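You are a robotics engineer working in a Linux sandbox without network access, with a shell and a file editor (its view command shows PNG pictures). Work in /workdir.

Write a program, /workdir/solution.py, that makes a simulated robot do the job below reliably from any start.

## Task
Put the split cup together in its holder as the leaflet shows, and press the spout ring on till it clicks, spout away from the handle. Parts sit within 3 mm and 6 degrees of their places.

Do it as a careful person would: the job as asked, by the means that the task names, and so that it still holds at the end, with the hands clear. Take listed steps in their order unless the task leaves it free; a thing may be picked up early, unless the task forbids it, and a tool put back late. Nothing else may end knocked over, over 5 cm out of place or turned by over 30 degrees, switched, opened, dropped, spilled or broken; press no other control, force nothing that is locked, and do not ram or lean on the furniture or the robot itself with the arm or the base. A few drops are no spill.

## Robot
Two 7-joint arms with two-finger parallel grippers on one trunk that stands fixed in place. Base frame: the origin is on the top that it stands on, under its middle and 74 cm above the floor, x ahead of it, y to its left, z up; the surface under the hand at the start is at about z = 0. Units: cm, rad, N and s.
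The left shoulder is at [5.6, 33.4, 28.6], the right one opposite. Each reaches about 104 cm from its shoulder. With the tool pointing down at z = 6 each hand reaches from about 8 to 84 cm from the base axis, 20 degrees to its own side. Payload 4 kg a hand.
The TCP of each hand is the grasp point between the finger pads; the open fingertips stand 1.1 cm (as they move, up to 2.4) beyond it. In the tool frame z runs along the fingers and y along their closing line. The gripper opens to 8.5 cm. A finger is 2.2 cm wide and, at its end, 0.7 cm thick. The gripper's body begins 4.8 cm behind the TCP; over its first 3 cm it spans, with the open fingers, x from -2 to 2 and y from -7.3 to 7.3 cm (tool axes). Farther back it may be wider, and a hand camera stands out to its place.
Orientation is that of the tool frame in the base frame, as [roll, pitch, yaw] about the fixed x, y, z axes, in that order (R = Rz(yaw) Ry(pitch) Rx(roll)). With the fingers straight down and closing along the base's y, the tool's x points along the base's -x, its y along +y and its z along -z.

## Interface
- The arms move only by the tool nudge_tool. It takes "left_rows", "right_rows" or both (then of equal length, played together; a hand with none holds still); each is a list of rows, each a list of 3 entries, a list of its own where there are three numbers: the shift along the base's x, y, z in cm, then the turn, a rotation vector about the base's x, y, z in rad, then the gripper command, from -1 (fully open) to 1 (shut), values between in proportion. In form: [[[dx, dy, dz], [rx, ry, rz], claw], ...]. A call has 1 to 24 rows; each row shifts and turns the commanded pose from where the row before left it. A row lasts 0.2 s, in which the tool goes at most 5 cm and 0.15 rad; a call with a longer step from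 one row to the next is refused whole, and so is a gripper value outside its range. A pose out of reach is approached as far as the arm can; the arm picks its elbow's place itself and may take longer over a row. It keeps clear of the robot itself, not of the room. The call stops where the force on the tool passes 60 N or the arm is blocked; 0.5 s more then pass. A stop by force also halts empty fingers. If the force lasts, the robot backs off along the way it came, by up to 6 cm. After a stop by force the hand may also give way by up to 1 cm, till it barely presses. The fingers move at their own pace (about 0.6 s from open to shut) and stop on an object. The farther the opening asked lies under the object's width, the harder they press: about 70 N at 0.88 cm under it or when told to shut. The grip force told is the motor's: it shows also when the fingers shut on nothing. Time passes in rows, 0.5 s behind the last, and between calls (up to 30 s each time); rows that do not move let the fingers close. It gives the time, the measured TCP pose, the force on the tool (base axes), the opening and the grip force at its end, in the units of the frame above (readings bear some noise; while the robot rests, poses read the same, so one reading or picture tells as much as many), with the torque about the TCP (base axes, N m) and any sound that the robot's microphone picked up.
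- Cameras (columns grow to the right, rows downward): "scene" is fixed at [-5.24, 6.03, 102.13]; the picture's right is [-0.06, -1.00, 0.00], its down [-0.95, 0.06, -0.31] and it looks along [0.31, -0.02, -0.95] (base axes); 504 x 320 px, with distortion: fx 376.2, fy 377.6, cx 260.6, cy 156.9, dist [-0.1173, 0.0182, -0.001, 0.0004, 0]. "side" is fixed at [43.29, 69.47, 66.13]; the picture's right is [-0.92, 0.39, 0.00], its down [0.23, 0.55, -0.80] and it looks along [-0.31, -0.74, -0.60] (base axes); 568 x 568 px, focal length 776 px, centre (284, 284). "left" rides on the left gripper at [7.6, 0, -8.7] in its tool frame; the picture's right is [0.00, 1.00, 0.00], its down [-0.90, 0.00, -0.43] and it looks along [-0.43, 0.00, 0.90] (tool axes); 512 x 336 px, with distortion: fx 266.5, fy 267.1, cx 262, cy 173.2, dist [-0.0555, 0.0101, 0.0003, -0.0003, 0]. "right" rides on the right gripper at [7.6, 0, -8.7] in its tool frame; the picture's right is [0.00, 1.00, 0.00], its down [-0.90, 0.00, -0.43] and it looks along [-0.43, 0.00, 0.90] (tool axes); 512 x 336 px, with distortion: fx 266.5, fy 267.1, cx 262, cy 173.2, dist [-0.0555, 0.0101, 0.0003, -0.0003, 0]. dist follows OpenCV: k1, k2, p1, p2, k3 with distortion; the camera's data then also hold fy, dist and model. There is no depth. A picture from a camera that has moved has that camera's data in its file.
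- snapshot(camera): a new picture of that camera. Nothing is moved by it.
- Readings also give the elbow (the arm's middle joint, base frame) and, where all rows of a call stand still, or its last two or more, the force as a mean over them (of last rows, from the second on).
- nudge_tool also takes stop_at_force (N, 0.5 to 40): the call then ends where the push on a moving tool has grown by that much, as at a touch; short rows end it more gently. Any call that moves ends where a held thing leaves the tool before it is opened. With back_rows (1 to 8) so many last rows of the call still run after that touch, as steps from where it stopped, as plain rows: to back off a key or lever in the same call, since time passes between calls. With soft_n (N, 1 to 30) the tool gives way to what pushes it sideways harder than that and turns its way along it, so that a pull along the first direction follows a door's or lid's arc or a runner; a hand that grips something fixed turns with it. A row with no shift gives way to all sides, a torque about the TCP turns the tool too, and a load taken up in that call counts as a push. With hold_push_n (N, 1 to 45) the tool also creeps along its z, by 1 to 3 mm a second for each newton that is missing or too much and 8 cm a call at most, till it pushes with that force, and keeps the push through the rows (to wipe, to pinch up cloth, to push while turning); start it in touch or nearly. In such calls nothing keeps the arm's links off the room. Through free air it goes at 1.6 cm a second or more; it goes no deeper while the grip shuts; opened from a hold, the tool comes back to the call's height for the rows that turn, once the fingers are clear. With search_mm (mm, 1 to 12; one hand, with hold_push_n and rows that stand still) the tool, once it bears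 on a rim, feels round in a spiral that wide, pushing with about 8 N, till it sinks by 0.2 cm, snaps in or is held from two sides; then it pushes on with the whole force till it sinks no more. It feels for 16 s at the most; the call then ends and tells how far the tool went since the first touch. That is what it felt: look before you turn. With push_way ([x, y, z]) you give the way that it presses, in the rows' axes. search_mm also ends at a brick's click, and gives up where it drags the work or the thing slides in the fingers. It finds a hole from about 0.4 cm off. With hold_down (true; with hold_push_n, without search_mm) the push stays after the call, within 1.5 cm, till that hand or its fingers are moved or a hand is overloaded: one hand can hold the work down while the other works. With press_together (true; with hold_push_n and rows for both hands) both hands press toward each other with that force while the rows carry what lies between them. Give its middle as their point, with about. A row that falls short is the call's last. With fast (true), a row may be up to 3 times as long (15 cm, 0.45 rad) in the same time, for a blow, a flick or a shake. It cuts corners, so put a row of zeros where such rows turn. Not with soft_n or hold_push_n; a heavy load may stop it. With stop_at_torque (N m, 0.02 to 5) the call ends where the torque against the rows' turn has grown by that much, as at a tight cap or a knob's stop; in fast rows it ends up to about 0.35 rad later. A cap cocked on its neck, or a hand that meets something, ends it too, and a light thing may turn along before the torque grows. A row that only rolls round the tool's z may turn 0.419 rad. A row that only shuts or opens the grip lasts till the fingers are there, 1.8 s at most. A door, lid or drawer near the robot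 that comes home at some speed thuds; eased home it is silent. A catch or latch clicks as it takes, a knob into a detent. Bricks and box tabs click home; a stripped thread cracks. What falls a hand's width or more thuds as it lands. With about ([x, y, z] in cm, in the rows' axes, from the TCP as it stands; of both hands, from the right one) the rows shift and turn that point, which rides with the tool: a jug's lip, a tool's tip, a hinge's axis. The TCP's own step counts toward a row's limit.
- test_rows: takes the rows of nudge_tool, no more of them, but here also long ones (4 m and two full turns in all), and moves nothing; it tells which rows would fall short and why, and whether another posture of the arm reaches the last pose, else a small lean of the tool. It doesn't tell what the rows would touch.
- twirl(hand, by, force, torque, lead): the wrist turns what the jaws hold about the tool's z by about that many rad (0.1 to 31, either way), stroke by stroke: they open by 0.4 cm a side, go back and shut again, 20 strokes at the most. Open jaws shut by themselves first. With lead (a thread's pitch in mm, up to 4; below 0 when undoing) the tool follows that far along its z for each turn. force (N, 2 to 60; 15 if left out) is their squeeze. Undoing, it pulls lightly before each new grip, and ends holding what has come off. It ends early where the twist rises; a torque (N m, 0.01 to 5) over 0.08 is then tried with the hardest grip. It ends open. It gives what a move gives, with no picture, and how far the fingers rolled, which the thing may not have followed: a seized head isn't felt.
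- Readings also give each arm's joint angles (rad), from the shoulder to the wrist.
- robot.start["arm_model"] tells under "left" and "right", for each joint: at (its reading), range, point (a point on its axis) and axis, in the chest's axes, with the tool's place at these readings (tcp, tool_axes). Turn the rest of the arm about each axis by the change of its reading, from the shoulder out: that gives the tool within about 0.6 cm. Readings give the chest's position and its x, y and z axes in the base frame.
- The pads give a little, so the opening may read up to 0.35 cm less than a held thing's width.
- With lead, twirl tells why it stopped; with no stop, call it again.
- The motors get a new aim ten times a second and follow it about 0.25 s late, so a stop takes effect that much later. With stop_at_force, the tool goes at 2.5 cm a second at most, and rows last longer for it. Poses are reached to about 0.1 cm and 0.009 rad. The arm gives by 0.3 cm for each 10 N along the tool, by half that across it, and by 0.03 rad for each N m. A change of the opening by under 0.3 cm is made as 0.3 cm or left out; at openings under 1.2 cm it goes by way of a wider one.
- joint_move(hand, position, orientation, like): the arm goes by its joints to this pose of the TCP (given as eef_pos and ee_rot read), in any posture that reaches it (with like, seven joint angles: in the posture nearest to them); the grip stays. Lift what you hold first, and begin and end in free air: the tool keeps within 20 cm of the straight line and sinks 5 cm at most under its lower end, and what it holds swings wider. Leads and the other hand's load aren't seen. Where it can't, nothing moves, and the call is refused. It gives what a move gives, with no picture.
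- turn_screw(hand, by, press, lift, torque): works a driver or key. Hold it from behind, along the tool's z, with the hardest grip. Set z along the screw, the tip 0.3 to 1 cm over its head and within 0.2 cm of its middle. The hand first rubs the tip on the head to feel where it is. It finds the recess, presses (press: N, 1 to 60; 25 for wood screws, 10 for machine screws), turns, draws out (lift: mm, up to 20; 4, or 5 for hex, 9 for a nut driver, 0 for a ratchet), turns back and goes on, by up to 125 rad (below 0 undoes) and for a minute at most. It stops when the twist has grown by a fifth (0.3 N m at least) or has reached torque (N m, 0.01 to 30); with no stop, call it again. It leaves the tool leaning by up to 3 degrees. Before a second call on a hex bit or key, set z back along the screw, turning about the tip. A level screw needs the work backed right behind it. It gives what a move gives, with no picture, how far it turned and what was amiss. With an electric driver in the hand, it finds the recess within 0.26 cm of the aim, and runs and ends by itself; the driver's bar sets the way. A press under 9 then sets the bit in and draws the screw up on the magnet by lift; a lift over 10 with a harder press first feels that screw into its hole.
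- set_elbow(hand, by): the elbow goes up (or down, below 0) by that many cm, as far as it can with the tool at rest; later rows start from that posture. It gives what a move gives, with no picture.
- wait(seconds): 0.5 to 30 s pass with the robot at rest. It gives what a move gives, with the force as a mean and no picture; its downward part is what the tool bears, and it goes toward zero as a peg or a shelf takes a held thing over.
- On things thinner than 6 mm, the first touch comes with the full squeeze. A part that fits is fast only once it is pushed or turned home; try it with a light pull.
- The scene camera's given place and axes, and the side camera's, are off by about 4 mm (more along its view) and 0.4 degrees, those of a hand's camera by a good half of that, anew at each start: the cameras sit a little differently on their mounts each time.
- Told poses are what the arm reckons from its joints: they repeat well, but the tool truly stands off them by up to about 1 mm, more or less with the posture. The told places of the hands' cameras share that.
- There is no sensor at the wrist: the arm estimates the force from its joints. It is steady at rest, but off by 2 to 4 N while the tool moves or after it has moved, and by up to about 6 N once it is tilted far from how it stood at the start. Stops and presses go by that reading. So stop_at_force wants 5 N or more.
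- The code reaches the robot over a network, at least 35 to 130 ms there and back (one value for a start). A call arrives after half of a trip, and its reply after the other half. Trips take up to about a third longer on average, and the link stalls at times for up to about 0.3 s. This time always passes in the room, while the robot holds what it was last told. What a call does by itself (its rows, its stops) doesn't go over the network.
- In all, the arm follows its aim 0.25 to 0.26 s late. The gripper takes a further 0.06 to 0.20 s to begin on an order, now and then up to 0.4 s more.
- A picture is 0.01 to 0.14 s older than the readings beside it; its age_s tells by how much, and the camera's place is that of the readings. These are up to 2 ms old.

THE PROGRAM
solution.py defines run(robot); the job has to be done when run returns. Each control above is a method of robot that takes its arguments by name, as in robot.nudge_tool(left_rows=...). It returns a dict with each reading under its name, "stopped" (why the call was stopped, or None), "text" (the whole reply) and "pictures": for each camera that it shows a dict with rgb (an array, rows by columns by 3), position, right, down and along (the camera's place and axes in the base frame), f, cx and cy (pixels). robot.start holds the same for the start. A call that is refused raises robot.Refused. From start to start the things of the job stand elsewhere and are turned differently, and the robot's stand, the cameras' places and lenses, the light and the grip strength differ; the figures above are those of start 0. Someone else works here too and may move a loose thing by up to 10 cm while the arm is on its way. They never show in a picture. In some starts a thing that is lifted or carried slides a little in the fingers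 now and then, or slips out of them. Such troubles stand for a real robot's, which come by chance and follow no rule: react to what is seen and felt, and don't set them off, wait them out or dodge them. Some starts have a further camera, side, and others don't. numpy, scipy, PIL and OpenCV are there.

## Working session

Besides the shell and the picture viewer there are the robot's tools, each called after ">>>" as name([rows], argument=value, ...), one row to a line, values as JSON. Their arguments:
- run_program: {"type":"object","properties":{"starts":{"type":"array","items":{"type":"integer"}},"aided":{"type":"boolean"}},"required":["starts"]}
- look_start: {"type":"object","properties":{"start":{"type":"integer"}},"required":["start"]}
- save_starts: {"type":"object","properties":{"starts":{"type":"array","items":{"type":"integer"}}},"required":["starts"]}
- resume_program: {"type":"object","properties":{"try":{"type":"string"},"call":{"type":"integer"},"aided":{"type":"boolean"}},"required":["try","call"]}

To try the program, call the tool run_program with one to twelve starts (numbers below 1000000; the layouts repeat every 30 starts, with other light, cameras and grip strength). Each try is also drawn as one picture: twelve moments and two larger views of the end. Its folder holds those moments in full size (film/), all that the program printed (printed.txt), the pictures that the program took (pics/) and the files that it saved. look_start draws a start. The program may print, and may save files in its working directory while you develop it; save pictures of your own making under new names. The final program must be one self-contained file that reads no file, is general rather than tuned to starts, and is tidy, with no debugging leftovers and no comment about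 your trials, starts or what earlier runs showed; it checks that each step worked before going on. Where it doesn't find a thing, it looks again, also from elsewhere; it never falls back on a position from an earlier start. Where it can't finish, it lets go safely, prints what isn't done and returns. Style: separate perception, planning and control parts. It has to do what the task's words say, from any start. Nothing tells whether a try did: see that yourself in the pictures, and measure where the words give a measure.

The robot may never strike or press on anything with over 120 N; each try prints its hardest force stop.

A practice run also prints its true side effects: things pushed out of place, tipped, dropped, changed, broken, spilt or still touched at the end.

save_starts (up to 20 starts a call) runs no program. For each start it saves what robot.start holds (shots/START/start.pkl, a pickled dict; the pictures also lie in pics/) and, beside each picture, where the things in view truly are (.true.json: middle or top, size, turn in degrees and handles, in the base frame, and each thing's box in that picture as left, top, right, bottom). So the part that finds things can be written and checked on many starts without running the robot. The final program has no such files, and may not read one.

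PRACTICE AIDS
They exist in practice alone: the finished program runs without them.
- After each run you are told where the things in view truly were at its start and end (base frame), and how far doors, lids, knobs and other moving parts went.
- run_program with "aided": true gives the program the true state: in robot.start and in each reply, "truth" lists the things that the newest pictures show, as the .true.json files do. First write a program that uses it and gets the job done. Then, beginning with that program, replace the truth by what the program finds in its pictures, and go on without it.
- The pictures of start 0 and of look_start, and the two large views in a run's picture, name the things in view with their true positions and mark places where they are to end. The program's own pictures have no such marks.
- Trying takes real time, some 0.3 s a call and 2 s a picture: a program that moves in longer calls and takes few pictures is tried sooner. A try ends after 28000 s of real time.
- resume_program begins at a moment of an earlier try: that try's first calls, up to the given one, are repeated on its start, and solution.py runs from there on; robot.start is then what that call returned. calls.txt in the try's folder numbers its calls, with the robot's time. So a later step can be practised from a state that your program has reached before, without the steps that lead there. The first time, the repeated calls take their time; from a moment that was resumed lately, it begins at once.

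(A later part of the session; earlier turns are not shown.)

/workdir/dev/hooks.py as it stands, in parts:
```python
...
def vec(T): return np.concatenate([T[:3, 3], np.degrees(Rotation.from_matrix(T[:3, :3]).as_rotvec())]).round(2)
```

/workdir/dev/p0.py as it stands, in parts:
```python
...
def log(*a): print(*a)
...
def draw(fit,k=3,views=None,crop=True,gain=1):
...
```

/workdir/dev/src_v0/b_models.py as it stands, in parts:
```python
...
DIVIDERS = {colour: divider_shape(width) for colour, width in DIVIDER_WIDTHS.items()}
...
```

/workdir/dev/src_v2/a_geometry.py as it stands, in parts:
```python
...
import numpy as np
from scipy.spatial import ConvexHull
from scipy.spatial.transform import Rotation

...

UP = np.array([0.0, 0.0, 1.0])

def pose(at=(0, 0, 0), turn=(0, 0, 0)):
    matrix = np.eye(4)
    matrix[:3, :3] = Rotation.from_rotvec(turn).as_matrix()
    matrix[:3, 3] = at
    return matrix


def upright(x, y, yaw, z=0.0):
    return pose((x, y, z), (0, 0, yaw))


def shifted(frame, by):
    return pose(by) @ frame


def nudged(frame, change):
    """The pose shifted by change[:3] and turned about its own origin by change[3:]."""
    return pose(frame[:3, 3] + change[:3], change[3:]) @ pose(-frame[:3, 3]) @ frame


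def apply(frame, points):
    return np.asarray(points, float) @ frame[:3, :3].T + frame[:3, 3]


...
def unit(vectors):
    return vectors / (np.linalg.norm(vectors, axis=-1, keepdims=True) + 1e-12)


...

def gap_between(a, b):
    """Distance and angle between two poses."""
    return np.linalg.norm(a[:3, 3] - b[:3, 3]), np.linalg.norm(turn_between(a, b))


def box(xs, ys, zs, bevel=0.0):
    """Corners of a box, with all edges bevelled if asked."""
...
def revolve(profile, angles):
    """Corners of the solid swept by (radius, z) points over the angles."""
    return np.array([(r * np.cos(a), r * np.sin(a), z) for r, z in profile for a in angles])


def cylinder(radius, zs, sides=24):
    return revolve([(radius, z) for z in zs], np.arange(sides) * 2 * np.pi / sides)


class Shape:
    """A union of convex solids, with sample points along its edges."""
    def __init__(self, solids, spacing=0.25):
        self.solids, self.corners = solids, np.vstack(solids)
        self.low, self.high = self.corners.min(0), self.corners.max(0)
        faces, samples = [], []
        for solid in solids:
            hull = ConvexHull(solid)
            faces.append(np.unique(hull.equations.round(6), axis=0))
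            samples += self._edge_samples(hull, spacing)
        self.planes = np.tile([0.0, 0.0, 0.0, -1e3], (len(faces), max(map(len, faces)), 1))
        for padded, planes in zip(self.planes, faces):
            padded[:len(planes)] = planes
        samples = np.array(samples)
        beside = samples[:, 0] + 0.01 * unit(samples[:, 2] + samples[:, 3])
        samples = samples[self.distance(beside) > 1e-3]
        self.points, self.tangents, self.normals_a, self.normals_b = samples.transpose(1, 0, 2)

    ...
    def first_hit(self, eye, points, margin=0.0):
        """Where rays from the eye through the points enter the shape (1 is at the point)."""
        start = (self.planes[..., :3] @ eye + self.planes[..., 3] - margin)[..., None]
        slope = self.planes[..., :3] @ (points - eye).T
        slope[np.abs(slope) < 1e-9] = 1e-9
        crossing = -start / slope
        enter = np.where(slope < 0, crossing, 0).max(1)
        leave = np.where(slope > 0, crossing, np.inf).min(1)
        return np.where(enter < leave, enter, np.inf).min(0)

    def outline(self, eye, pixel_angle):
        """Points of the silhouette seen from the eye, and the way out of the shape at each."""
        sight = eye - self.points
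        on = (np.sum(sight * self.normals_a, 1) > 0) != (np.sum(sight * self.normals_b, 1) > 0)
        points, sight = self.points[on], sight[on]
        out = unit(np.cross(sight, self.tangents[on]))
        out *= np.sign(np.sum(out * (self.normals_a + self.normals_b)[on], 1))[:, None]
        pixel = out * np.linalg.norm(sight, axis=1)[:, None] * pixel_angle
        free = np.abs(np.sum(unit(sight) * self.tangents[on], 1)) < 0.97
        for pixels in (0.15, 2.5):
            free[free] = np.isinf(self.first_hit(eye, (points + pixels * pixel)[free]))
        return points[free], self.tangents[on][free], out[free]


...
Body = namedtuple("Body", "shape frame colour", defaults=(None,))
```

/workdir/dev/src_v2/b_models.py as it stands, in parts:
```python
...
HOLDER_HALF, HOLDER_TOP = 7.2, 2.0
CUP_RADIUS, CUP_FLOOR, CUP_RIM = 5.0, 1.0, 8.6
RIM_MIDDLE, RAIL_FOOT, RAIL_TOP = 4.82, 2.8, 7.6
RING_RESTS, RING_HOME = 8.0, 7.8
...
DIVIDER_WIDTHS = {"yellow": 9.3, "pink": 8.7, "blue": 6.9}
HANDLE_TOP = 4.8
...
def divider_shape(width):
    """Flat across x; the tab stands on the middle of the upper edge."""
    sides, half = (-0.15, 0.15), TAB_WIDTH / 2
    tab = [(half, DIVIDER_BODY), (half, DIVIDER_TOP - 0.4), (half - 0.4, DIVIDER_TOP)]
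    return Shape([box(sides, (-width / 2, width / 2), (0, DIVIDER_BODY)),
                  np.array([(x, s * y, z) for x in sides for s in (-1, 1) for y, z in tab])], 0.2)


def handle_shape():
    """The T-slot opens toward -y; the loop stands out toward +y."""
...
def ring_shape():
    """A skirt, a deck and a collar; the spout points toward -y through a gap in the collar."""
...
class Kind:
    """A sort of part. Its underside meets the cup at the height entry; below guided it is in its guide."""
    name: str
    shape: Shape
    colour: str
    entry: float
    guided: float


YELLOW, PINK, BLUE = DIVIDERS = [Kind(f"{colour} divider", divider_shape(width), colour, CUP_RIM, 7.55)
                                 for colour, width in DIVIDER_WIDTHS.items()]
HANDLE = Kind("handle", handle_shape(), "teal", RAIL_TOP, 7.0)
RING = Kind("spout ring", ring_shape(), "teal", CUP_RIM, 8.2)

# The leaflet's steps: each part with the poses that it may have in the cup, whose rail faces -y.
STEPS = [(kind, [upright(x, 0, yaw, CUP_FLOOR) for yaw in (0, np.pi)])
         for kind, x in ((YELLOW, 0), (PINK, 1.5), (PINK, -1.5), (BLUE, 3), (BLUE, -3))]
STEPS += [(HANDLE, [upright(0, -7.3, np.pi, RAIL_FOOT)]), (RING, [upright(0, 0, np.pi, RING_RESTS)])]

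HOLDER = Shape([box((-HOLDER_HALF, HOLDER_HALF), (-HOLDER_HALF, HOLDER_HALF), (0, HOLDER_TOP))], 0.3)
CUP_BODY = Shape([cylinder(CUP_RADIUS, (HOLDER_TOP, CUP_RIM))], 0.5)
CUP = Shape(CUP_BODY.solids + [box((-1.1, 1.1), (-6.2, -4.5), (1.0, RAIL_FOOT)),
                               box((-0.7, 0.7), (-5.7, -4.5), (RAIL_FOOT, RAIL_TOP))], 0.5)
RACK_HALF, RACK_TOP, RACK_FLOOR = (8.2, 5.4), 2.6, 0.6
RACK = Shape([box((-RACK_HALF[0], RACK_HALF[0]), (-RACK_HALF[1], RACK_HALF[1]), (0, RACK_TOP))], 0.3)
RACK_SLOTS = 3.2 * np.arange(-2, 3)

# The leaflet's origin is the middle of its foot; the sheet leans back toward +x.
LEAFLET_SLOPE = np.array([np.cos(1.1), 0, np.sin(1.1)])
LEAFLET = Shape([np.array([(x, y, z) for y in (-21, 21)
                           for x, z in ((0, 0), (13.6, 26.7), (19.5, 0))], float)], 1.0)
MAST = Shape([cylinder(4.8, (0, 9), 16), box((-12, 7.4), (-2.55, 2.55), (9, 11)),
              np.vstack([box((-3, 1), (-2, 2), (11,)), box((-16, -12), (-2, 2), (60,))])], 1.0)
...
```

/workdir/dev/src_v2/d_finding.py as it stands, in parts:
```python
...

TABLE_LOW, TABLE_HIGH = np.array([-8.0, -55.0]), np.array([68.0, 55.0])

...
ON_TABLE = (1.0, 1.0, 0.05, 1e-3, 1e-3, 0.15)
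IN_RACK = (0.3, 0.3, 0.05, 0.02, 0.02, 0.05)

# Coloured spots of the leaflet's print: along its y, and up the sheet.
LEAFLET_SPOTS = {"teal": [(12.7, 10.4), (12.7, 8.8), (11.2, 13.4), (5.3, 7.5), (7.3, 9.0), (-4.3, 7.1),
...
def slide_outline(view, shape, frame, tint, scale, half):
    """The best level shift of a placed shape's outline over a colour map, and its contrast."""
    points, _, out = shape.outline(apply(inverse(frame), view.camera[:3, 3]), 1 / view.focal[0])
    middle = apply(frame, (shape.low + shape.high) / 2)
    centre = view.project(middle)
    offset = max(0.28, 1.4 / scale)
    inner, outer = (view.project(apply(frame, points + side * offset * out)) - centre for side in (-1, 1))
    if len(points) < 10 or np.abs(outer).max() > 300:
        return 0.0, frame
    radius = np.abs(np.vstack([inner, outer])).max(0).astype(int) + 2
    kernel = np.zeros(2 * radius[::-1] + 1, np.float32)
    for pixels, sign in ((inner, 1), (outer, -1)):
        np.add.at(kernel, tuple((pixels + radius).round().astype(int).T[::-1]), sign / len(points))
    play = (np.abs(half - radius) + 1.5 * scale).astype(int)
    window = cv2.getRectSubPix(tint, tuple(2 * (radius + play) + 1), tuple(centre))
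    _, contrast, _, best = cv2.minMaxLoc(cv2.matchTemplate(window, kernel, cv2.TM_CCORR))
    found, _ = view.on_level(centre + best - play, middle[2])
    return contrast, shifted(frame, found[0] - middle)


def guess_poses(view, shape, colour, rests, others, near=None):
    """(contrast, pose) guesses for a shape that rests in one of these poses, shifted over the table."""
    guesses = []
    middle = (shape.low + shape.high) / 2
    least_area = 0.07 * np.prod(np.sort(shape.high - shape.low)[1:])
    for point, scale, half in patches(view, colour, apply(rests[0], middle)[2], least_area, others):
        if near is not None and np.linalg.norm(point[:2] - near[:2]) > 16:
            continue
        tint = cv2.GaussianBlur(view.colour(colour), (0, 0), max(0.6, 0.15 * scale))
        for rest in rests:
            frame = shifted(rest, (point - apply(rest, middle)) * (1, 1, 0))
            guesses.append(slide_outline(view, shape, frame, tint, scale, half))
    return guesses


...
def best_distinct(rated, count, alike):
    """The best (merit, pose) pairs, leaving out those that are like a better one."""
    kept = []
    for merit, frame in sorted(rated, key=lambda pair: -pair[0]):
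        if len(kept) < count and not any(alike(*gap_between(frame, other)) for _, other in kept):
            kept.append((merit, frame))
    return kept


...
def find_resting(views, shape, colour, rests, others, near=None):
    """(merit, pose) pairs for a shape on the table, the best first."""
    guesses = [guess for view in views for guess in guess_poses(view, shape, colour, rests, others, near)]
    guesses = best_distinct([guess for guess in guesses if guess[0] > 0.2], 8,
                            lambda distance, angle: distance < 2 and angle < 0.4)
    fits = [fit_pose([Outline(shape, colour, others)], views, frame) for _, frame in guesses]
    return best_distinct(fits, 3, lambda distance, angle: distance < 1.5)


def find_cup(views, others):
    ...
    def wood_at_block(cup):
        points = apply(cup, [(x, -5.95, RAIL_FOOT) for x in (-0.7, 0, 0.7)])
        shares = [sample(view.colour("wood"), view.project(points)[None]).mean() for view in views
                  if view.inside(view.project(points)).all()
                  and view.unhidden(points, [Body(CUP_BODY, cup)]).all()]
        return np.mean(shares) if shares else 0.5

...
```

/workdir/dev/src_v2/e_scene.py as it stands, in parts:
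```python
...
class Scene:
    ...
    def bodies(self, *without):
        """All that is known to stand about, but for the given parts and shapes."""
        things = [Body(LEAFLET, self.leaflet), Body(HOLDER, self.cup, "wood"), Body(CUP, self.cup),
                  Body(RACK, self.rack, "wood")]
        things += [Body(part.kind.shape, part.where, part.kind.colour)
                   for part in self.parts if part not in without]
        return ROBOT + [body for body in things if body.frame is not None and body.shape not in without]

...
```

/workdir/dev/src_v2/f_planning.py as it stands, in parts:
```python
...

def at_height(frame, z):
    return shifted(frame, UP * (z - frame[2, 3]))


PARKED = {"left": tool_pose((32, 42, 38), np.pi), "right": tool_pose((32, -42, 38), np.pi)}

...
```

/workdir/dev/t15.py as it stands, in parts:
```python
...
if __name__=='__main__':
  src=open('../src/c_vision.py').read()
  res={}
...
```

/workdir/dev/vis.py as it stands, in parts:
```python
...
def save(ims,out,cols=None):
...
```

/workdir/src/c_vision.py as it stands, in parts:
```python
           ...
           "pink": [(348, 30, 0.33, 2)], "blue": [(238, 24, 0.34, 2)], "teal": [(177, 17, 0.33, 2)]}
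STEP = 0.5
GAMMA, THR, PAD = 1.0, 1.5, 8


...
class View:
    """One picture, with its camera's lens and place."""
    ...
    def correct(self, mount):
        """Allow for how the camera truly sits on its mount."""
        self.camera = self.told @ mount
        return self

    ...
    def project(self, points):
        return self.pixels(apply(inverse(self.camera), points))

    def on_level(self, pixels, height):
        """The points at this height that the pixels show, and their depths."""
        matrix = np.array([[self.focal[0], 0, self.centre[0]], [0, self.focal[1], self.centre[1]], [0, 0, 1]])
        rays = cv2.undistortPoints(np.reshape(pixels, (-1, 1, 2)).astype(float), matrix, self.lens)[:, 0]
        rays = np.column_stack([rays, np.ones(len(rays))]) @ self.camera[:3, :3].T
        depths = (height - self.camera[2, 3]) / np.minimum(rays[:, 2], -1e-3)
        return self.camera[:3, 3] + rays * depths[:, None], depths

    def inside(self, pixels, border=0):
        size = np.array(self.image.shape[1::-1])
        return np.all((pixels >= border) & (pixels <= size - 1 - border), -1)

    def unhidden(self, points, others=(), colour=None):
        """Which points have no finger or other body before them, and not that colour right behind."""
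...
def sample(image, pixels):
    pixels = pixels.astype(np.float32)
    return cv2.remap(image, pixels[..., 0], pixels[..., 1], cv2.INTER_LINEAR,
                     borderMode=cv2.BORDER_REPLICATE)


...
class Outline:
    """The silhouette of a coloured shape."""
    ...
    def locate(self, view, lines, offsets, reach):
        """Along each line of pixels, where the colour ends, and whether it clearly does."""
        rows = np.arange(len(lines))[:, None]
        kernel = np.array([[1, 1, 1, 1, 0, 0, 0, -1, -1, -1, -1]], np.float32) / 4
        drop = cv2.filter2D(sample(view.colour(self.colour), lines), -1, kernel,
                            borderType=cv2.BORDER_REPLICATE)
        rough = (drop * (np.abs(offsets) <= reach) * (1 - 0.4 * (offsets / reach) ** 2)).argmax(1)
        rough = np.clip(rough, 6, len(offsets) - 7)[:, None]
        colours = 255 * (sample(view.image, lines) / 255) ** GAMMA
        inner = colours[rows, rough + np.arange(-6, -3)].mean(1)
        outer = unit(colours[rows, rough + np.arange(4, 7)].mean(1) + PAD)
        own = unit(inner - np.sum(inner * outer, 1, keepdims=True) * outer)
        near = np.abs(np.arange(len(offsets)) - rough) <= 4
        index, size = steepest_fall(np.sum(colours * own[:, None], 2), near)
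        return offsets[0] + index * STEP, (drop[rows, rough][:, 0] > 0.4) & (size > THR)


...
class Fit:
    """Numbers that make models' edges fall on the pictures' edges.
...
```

```bash
cd /workdir && python3 - <<'E'
def sub(p,*pairs):
    s=open(p).read()
    for a,b in pairs:
        assert s.count(a)==1,(p,a,s.count(a))
        s=s.replace(a,b)
    open(p,'w').write(s)
sub('src/c_vision.py',
 ("GAMMA, THR, PAD = 1.0, 1.5, 8\n",""),
 ("        colours = 255 * (sample(view.image, lines) / 255) ** GAMMA\n","        colours = 255 * (sample(view.image, lines) / 255) ** GAMMA\n"),
 ("(size > THR)","(size > 1.0)"),(".mean(1) + PAD)",".mean(1) + 2.5)"),
 ("STEP = 0.5\n","\n# Pixels between samples across an edge; the power that keeps a blurred edge in its place.\nSTEP, GAMMA = 0.5, 1.35\n"))
sub('src/a_geometry.py',
 ("from scipy.spatial import ConvexHull\n","from scipy.ndimage import gaussian_filter, map_coordinates\nfrom scipy.spatial import ConvexHull\n"),
 ("UP = np.array([0.0, 0.0, 1.0])","X, Y, UP = np.eye(3)"),
 ("def nudged(",'''def at_height(frame, z):
    return shifted(frame, UP * (z - frame[2, 3]))


def nudged('''),
 ("def gap_between(",'''def turn_onto(way, onto):
    """The shortest rotation vector that takes one direction to another."""
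    axis = np.cross(way, onto)
    return np.arctan2(np.linalg.norm(axis), np.dot(way, onto)) * unit(axis + 1e-9 * Y)


def gap_between('''),
 ("        self.low, self.high = self.corners.min(0), self.corners.max(0)\n",
  "        self.low, self.high = self.corners.min(0), self.corners.max(0)\n        self.middle = (self.low + self.high) / 2\n        self.radius = np.linalg.norm(self.corners - self.middle, axis=1).max()\n"),
 ('''        start = (self.planes[..., :3] @ eye + self.planes[..., 3] - margin)[..., None]
        slope = self.planes[..., :3] @ (points - eye).T
        slope[np.abs(slope) < 1e-9] = 1e-9
        crossing = -start / slope
        enter = np.where(slope < 0, crossing, 0).max(1)
        leave = np.where(slope > 0, crossing, np.inf).min(1)
        return np.where(enter < leave, enter, np.inf).min(0)
''','''        rays, hits = points - eye, np.full(len(points), np.inf)
        miss = np.linalg.norm(np.cross(unit(rays), self.middle - eye), axis=1)
        near = np.flatnonzero(miss < self.radius + 2 * margin + 0.01)
        start = (self.planes[..., :3] @ eye + self.planes[..., 3] - margin)[..., None]
        for some in np.array_split(near, len(near) // 1000 + 1):
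            slope = self.planes[..., :3] @ rays[some].T
            slope[np.abs(slope) < 1e-9] = 1e-9
            crossing = -start / slope
            enter = np.where(slope < 0, crossing, 0).max(1)
            leave = np.where(slope > 0, crossing, np.inf).min(1)
            hits[some] = np.where(enter < leave, enter, np.inf).min(0)
        return hits

    def underside(self, frame):
        """Height of the shape's lowest point at this pose."""
        return (self.corners @ frame[2, :3]).min() + frame[2, 3]

    def raised(self, frame, z):
        """The pose moved up or down until the shape's lowest point is at height z."""
        return shifted(frame, UP * (z - self.underside(frame)))

    def resting(self, down):
        """The pose of the shape lying at the origin with this direction of it downward."""
        frame = pose(turn=turn_onto(unit(np.array(down, float)), -UP)) @ pose(-self.middle)
        return self.raised(frame, 0)

    def likeness(self, a, b, twins):
        """How far the shape at pose a is from covering itself at pose b, given its symmetries."""
        return min(np.linalg.norm(apply(a @ twin, self.corners) - apply(b, self.corners), axis=1).max()
                   for twin in twins)
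'''))
sub('src/b_models.py',
 ('''    """A sort of part. Its underside meets the cup at the height entry; below guided it is in its guide."""
    name: str
    shape: Shape
    colour: str
    entry: float
    guided: float


YELLOW, PINK, BLUE = DIVIDERS = [Kind(f"{colour} divider", divider_shape(width), colour, CUP_RIM, 7.55)
                                 for colour, width in DIVIDER_WIDTHS.items()]
HANDLE = Kind("handle", handle_shape(), "teal", RAIL_TOP, 7.0)
RING = Kind("spout ring", ring_shape(), "teal", CUP_RIM, 8.2)

# The leaflet's steps: each part with the poses that it may have in the cup, whose rail faces -y.
STEPS = [(kind, [upright(x, 0, yaw, CUP_FLOOR) for yaw in (0, np.pi)])
         for kind, x in ((YELLOW, 0), (PINK, 1.5), (PINK, -1.5), (BLUE, 3), (BLUE, -3))]
STEPS += [(HANDLE, [upright(0, -7.3, np.pi, RAIL_FOOT)]), (RING, [upright(0, 0, np.pi, RING_RESTS)])]
''','''    """A sort of part. Its underside meets the cup at the height entry; below guided it is in its guide.

    twins are the turns that leave it looking the same, downs the directions in which it can rest.
    """
    name: str
    shape: Shape
    colour: str
    entry: float
    guided: float
    twins: list
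    downs: list

    def apart(self, a, b):
        """How far the part at pose a is from covering itself at pose b."""
        corners = self.shape.corners
        return min(np.linalg.norm(apply(a @ twin, corners) - apply(b, corners), axis=1).max()
                   for twin in self.twins)


YELLOW, PINK, BLUE = DIVIDERS = [
    Kind(f"{colour} divider", divider_shape(width), colour, CUP_RIM, 7.55, [pose(), pose(turn=np.pi * UP)], [X, -X])
    for colour, width in DIVIDER_WIDTHS.items()]
HANDLE = Kind("handle", handle_shape(), "teal", RAIL_TOP, 7.0, [pose(), pose(HANDLE_TOP * UP, np.pi * Y)],
              [-UP, UP, -Y, 0.13 * Y + X, 0.13 * Y - X])
RING = Kind("spout ring", ring_shape(), "teal", CUP_RIM, 8.2, [pose()], [-UP])

# The leaflet's steps: each part with its pose in the cup, whose rail faces -y.
STEPS = [(kind, upright(x, 0, 0, CUP_FLOOR))
         for kind, x in ((YELLOW, 0), (PINK, 1.5), (PINK, -1.5), (BLUE, 3), (BLUE, -3))]
STEPS += [(HANDLE, upright(0, -7.3, np.pi, RAIL_FOOT)), (RING, upright(0, 0, np.pi, RING_RESTS))]
'''),
 ('''CUP_BODY = Shape([cylinder(CUP_RADIUS, (HOLDER_TOP, CUP_RIM))], 0.5)
CUP = Shape(CUP_BODY.solids + [box((-1.1, 1.1), (-6.2, -4.5), (1.0, RAIL_FOOT)),
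                               box((-0.7, 0.7), (-5.7, -4.5), (RAIL_FOOT, RAIL_TOP))], 0.5)
''','''CUP_WALL = Shape([revolve([(r, z) for r in (4.65, CUP_RADIUS) for z in (HOLDER_TOP, CUP_RIM)], (a, a + np.pi / 12))
                  for a in np.arange(24) * np.pi / 12], 0.7)
CUP = Shape(CUP_WALL.solids + [box((-1.1, 1.1), (-6.2, -4.7), (1.0, RAIL_FOOT)),
                               box((-0.7, 0.7), (-5.7, -4.7), (RAIL_FOOT, RAIL_TOP))], 0.7)
'''))
s=open('src/a_geometry.py').read()
i=s.index("\n    def likeness"); j=s.index("\n    def outline")
open('src/a_geometry.py','w').write(s[:i]+s[j:])
sub('src/d_finding.py',
 ("    middle = apply(frame, (shape.low + shape.high) / 2)\n","    middle = apply(frame, shape.middle)\n"),
 ("    middle = (shape.low + shape.high) / 2\n    least","    middle = shape.middle\n    least"),
 ("[Body(CUP_BODY, cup)]","[Body(CUP_WALL, cup)]"),
 ("not any(alike(*gap_between(frame, other)) for _, other in kept)","not any(alike(frame, other) for _, other in kept)"),
 ("lambda distance, angle: distance < 2 and angle < 0.4)","lambda a, b: np.all(np.less(gap_between(a, b), (2, 0.4))))"),
 ("lambda distance, angle: distance < 1.5)","lambda a, b: gap_between(a, b)[0] < 1.5)"),
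 ("IN_RACK = (0.3, 0.3, 0.05, 0.02, 0.02, 0.05)\n","IN_RACK = (0.3, 0.3, 0.05, 0.02, 0.02, 0.05)\nASKEW = (0.3, 0.3, 0.15, 0.03, 0.03, 0.06)\n"),
 ("TABLE_LOW, TABLE_HIGH = np.array([-8.0, -55.0]), np.array([68.0, 55.0])","TABLE_LOW, TABLE_HIGH = np.array([-12.0, -68.0]), np.array([72.0, 68.0])"))
s=open('src/d_finding.py').read()
s+='''

# --- Finding a part that has fallen and may lie any way round. -------------------------

CELL = 0.45


def traces(views, colour, others):
    """Points on the table where a colour shows that no known thing accounts for, the clearest first."""
    sightings = []
    for view in views:
        pixels = np.argwhere(view.colour(colour) > 0.5)[:, ::-1]
        if len(pixels) == 0:
            continue
        points, depths = view.on_level(pixels, 0)
        known = [body for body in others if body.colour == colour or body.shape is LEAFLET]
        keep = np.all((points[:, :2] > TABLE_LOW) & (points[:, :2] < TABLE_HIGH), 1)
        keep[keep] = view.unhidden(points[keep], known)
        areas = np.zeros(view.image.shape[:2], np.float32)
        areas[tuple(pixels[keep].T[::-1])] = (depths[keep] / view.focal[0]) ** 2
        solid = cv2.morphologyEx((areas > 0).astype(np.uint8), cv2.MORPH_OPEN, np.ones((4, 4)))
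        count, labels, stats, middles = cv2.connectedComponentsWithStats(solid)
        for n in range(1, count):
            patch = areas[labels == n]
            compact = min(1.0, 4 * len(patch) / stats[n, 2:4].max() ** 2)
            sightings.append((view.on_level(middles[n], 2.0)[0][0], min(patch.sum() * compact, 30)))
    found = []
    while sightings:
        points, weights = map(np.array, zip(*sightings))
        close = np.linalg.norm(points[:, None] - points, axis=2) < 5
        group = close[np.argmax(close @ weights ** 2)]
        if weights[group].max() > 2:
            found.append(np.average(points[group], 0, weights[group] ** 2))
        sightings = [sighting for sighting, used in zip(sightings, group) if not used]
    return found


def colour_field(views, colour, corner, counts, others):
    """For each cell of a grid, how well the views that see it agree that it has the colour."""
    points = corner + CELL * np.indices(counts).reshape(3, -1).T
    agree, looks = np.full(len(points), 0.35), np.full(len(points), 0.5)
    for view in views:
        pixels = view.project(points)
        seen = view.inside(pixels)
        seen[seen] = view.unhidden(points[seen], others, colour)
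        agree[seen] += map_coordinates(view.colour(colour), pixels[seen].T[::-1], order=1)
        looks += seen
    return ((agree / looks) ** 3 * (points[:, 2] > -0.3)).reshape(counts)


def search_field(field, corner, shape):
    """(merit, pose) pairs for a shape in a colour field: the best of many random poses, improved."""
    random = np.random.default_rng(0)
    cloud = random.uniform(shape.low - 0.9, shape.high + 0.9, (5000, 3))
    distance = shape.distance(cloud)
    inner, outer = cloud[distance < 0][:70], cloud[(distance > 0.5) & (distance < 0.9)][:70]
    probes = np.vstack([inner, outer]) - shape.middle
    weights = np.concatenate([np.full(len(inner), 1 / len(inner)), np.full(len(outer), -0.6 / len(outer))])

    def merits(grid, middles, turns):
        cells = (middles[:, :, None] + turns.as_matrix() @ probes.T - corner[:, None]) / CELL
        return map_coordinates(grid, cells.transpose(1, 0, 2), order=1) @ weights

    odds = gaussian_filter(field ** 2, 0.3 * shape.radius / CELL).ravel() ** 2 + 1e-12
    cells = np.unravel_index(random.choice(len(odds), 20000, p=odds / odds.sum()), field.shape)
    middles, turns = corner + CELL * np.transpose(cells), Rotation.from_quat(random.normal(size=(20000, 4)))
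    soft = gaussian_filter(field, 1.0)
    best = np.argsort(-merits(soft, middles, turns))[:200]
    for stride in np.geomspace(0.9, 0.12, 16):
        parents = np.repeat(best, 14)
        strides = stride * (np.arange(len(parents)) % 14 > 0)[:, None]
        middles = middles[parents] + 0.6 * strides * random.normal(size=(len(parents), 3))
        turns = Rotation.from_rotvec(strides / shape.radius * random.normal(size=(len(parents), 3))) * turns[parents]
        rated = merits(soft if stride > 0.5 else field, middles, turns)
        best = rated.reshape(-1, 14).argmax(1) + 14 * np.arange(len(best))
    return [(rated[n], pose(middles[n], turns[n].as_rotvec()) @ pose(-shape.middle)) for n in best]


def find_fallen(views, kind, point, others, hints):
    """The share of its edges found and the pose of a part near a point; hints are poses to try as well."""
    half = kind.shape.radius + 4.5
    corner = np.array([point[0] - half, point[1] - half, -CELL])
    counts = (np.array([2 * half, 2 * half, 16]) / CELL).astype(int)
    found = search_field(colour_field(views, kind.colour, corner, counts, others), corner, kind.shape)
    guesses = best_distinct(found, 8, lambda a, b: kind.apart(a, b) < 1.5)
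    model, rated = Outline(kind.shape, kind.colour, others), []
    for guess in hints + [frame for _, frame in guesses]:
        def place(x):
            return [(guess @ nudged(pose(kind.shape.middle), x) @ pose(-kind.shape.middle), view.camera)
                    for view in views]

        fit = Fit([(model, view) for view in views], place, (0.6, 0.6, 0.6, 0.15, 0.15, 0.15), (8, 6, 4, 3, 2))
        confirmed, expected = fit.count.sum(), fit.expected.sum()
        rated.append((confirmed - 0.4 * expected, confirmed / max(expected, 100), fit.places[0][0]))
    log("FALLEN", kind.name, [(round(a), round(float(b), 2)) for a, b, _ in rated])  # DEV
    return max(rated, key=lambda row: row[0])[1:]
'''
open('src/d_finding.py','w').write(s)
sub('src/f_planning.py',('''def at_height(frame, z):
    return shifted(frame, UP * (z - frame[2, 3]))


''',''))
E
cat > dev/t16.py <<'E'
from p0 import *
import pickle
def load(f):
    D=pickle.load(open(f,'rb')); sc=Scene(); sc.leaflet,sc.cup,sc.rack=D['leaflet'],D['cup'],D['rack']
    for i,(p,q) in enumerate(zip(sc.parts,D['parts'])): p.where=q[0]; p.placed=q[2] and i!=D['lost']
    mk=lambda L:[View(p,t,o).correct(m) for s,p,t,o,m,tr in L]
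    return D,sc,sc.parts[D['lost']],mk(D['far']),mk(D['near'])
FILES=sorted(glob.glob('../runs/014*/drop*.pkl'))
if __name__=='__main__':
  ims=[]; res={}
  sel=[int(a) for a in sys.argv[1:]] or range(len(FILES))
  for n in sel:
    f=FILES[n]; D,sc,part,far,near=load(f); T=D['truth']; t=time.time()
    if not T: print(n,'no truth'); continue
    c=np.array(T['centre']); pts=traces(far,part.kind.colour,sc.bodies(part)); t1=time.time()-t
    d=[round(float(np.linalg.norm(p[:2]-c[:2])),1) for p in pts]
    pt=pts[int(np.argmin(d))] if d and min(d)<8 else c
    import p0; out=[]; p0.log=lambda *a: out.append(a[2])
    m,fr=find_fallen(near+far,part.kind,pt,sc.bodies(part),[]); res[n]=fr
    print(n,f[8:],part.kind.name,c,T['tilt'],len(near),'tr',d[:4],'| %.2f'%m,'err',(apply(fr,part.kind.shape.middle)-c).round(1),'tilt %.0f'%np.degrees(np.arccos(fr[2,2])),sorted(out[0])[::-1][:3],'%.1f %.1f'%(t1,time.time()-t),flush=True)
    v=(near+far)[1]; im=np.clip(v.image,0,255).astype(np.uint8).copy()
    px=v.project(apply(fr,part.kind.shape.points))
    for q in px: cv2.circle(im,tuple(q.round().astype(int)),0,(0,255,0),1)
    ims.append(cv2.getRectSubPix(im,(170,170),tuple(v.project(c))))
  vis.save(ims,'../v/m.png',7)
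  pickle.dump(res,open('fallen.pkl','wb'))
E
cd dev && python3 t16.py
```

```text
0 014_start44/drop0.pkl yellow divider [22.3 -0.9  1.1] 99 3 tr [0.9] | 0.80 err [-0.1 -0.  -0.2] tilt 100 [(502, 0.8), (496, 0.8), (305, 0.64)] 0.0 6.5
1 014_start44/drop1.pkl pink divider [40.   7.1  1.5] 105 3 tr [1.4] | 0.83 err [-0.  -0.1 -0.1] tilt 105 [(428, 0.83), (262, 0.65), (259, 0.65)] 0.0 5.1
2 014_start44/drop5.pkl handle [46.6 -9.3  1. ] 90 3 tr [0.4, 56.6, 71.6, 52.1] | 0.75 err [-0.  -0.1 -0.2] tilt 90 [(512, 0.75), (504, 0.76), (295, 0.59)] 0.1 5.4
3 014_start46/drop0.pkl yellow divider [33.9  8.6  0.2] 90 3 tr [1.4, 42.9] | 0.76 err [ 0.1 -0.  -0.3] tilt 94 [(416, 0.76), (416, 0.76), (256, 0.63)] 0.0 5.3
4 014_start46/drop4.pkl blue divider [18.5  9.6  0.2] 90 3 tr [1.3] | 0.80 err [ 0.1  0.  -0.1] tilt 91 [(376, 0.8), (373, 0.79), (201, 0.61)] 0.0 5.1
5 014_start46/drop5.pkl handle [ 17.7 -23.5   1. ] 90 3 tr [0.3] | 0.70 err [ 0.1 -0.  -0. ] tilt 86 [(673, 0.7), (670, 0.7), (237, 0.51)] 0.1 5.3
6 014_start46/drop6.pkl spout ring [ 24.1 -20.3   1.2] 0 3 tr [2.2, 5.5] | 0.68 err [-0. -0. -0.] tilt 0 [(516, 0.68), (374, 0.61), (354, 0.59)] 0.0 9.4
7 014_start47/drop0.pkl yellow divider [24.   5.8  1.3] 93 3 tr [0.8, 34.2] | 0.82 err [-0.2 -0.1 -0.2] tilt 90 [(387, 0.82), (386, 0.82), (96, 0.48)] 0.0 5.5
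8 014_start47/drop1.pkl pink divider [34.7 16.2  0.2] 90 3 tr [0.5] | 0.82 err [-0.   0.1 -0.3] tilt 86 [(494, 0.82), (346, 0.73), (-198, 0.21)] 0.0 4.8
9 014_start47/drop5.pkl handle [ 15.2 -38.2   2.2] 90 0 tr [0.1] | 0.87 err [ 0.  -0.2  0.1] tilt 88 [(151, 0.87), (116, 0.81), (102, 0.69)] 0.1 2.8
10 014_start48/drop1.pkl pink divider [41.4 21.6  0.2] 90 3 tr [1.9, 69.4] | 0.72 err [-0.  -0.1 -0.2] tilt 92 [(336, 0.72), (165, 0.55), (-1, 0.4)] 0.0 4.9
11 014_start48/drop5.pkl handle [ 30.  -12.9   1. ] 90 3 tr [0.2, 40.1, 46.0, 50.5] | 0.63 err [-0.  -0.  -0.1] tilt 89 [(517, 0.63), (509, 0.63), (361, 0.56)] 0.1 5.0
12 014_start49/drop2.pkl pink divider [ 7.3 20.6  0.2] 90 3 tr [0.6] | 0.89 err [ 0.  -0.1 -0.1] tilt 87 [(524, 0.89), (16, 0.42), (-184, 0.23)] 0.0 4.5
13 014_start49/drop3.pkl blue divider [38.9  7.9  1.4] 90 3 tr [0.8] | 0.70 err [ 0.1 -0.1  0.1] tilt 90 [(282, 0.7), (276, 0.69), (272, 0.69)] 0.0 4.2
14 014_start49/drop5.pkl handle [14.2 11.4  1. ] 90 3 tr [0.4, 24.1, 59.0, 32.5] | 0.66 err [ 0.1 -0.1 -0. ] tilt 89 [(523, 0.66), (441, 0.64), (301, 0.55)] 0.1 5.1
15 014_start50/drop2.pkl pink divider [24.7 10.4 10.3] 51 3 tr [1.6, 10.5, 5.9, 55.3] | 0.83 err [ 0. -0.  0.] tilt 50 [(373, 0.83), (372, 0.83), (78, 0.49)] 0.0 5.4
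16 014_start50/drop4.pkl blue divider [23.5 20.8  5.5] 67 3 tr [4.2] | 0.80 err [ 0.1 -0.   0.2] tilt 67 [(235, 0.8), (235, 0.8), (135, 0.66)] 0.0 4.6
17 014_start50/drop5.pkl handle [13.5 19.8  2.2] 90 3 tr [0.4, 29.4, 37.8] | 0.71 err [ 0.1 -0.  -0. ] tilt 91 [(438, 0.71), (434, 0.71), (204, 0.54)] 0.1 4.5
18 014_start50/drop6.pkl spout ring [33.6 -7.   1.2] 0 3 tr [0.5, 33.8] | 0.74 err [0.  0.1 0.1] tilt 1 [(608, 0.74), (605, 0.74), (473, 0.66)] 0.0 9.1
19 014_start51/drop3.pkl blue divider [ 6.7 59.2  0.2] 90 3 tr [2.9] | 0.84 err [-0.1  0.1 -0. ] tilt 90 [(253, 0.84), (114, 0.6), (31, 0.45)] 0.0 4.3
20 014_start51/drop5.pkl handle [22.8 -1.8  1. ] 90 3 tr [0.3, 31.8, 50.7, 30.7] | 0.71 err [-0.   0.1  0.1] tilt 84 [(716, 0.71), (716, 0.71), (579, 0.66)] 0.1 5.2
21 014_start52/drop1.pkl pink divider [29.1 12.   1.9] 76 3 tr [0.2] | 0.77 err [-0.2 -0.1 -0. ] tilt 77 [(287, 0.77), (247, 0.74), (22, 0.43)] 0.0 4.7
22 014_start52/drop4.pkl blue divider [27.6 21.6  2.8] 90 3 tr [0.7] | 0.75 err [-0.1  0.1 -0.2] tilt 90 [(232, 0.75), (230, 0.74), (229, 0.74)] 0.0 4.3
23 014_start52/drop5.pkl handle [45.3 -2.3  1. ] 90 3 tr [0.2, 56.9, 55.6, 67.7] | 0.66 err [ 0.   0.  -0.1] tilt 92 [(352, 0.66), (349, 0.65), (264, 0.58)] 0.1 5.1
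24 014_start53/drop2.pkl pink divider [24.1  4.3  8.3] 69 3 tr [22.9, 3.7, 10.5, 5.2] | 0.47 err [-0.1  0.3 -0. ] tilt 68 [(58, 0.47), (-7, 0.39), (-15, 0.38)] 0.0 5.3
25 014_start53/drop3.pkl blue divider [30.6 16.8  2.7] 85 3 tr [0.2] | 0.74 err [-0.1  0.1 -0.1] tilt 86 [(299, 0.74), (282, 0.74), (156, 0.62)] 0.0 4.9
26 014_start53/drop5.pkl handle [ 24.1 -10.9   1. ] 90 3 tr [0.2] | 0.68 err [ 0.  -0.  -0.2] tilt 90 [(614, 0.68), (601, 0.68), (582, 0.67)] 0.1 5.9
```

View /workdir/v/m.png

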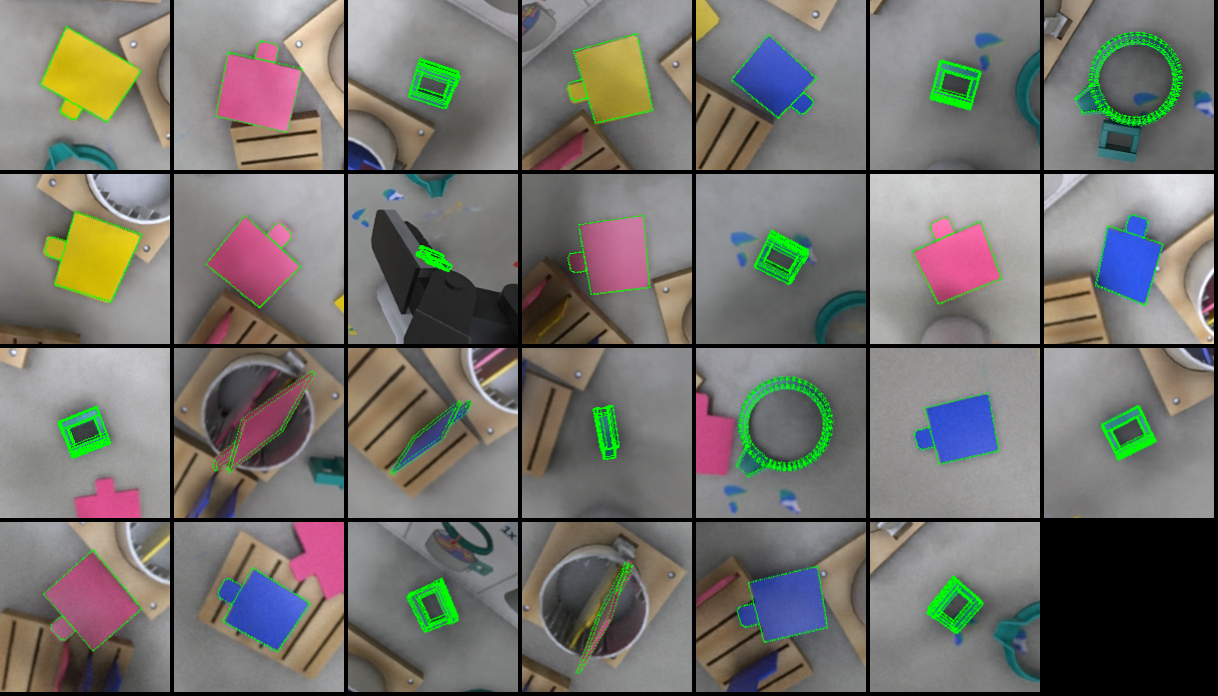

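```bash
cd /workdir/dev && cat > t17.py <<'E'
from t16 import *
res=pickle.load(open('fallen.pkl','rb')); ims=[]
for n in (11,26):
    D,sc,part,far,near=load(FILES[n]); fr=res[n]; model=Outline(part.kind.shape,'teal',sc.bodies(part))
    print(D['truth'],vec(fr),fr[:3,:3].round(2))
    fit=Fit([(model,v) for v in near],lambda x:[(nudged(fr,x),v.camera) for v in near],ASKEW)
    print(fit.support)
    ims+=draw(fit,6,gain=1.5)
vis.save(ims,'../v/m.png',3)
E
python3 t17.py
```

```text
{'name': 'cup handle', 'centre': [30.0, -12.9, 1.0], 'size': [2.2, 4.4, 4.8], 'yaw': 14.0, 'tilt': 90, 'foot_top_z': [-0.3, 2.3]} [ 29.43 -10.57   0.9   75.55 -67.42  84.56] [[-0.12 -0.97  0.23]
 [-0.01 -0.23 -0.97]
 [ 0.99 -0.12  0.02]]
[0.465 0.798 0.635]
{'name': 'cup handle', 'centre': [24.1, -10.9, 1.0], 'size': [2.2, 4.4, 4.8], 'yaw': -79.0, 'tilt': 90, 'foot_top_z': [-0.3, 2.3]} [  21.78  -11.37    0.82 -119.03   -6.01 -118.78] [[ 0.01  0.19  0.98]
 [-0.09 -0.98  0.19]
 [ 1.   -0.09  0.01]]
[0.813 0.696 0.652]
```

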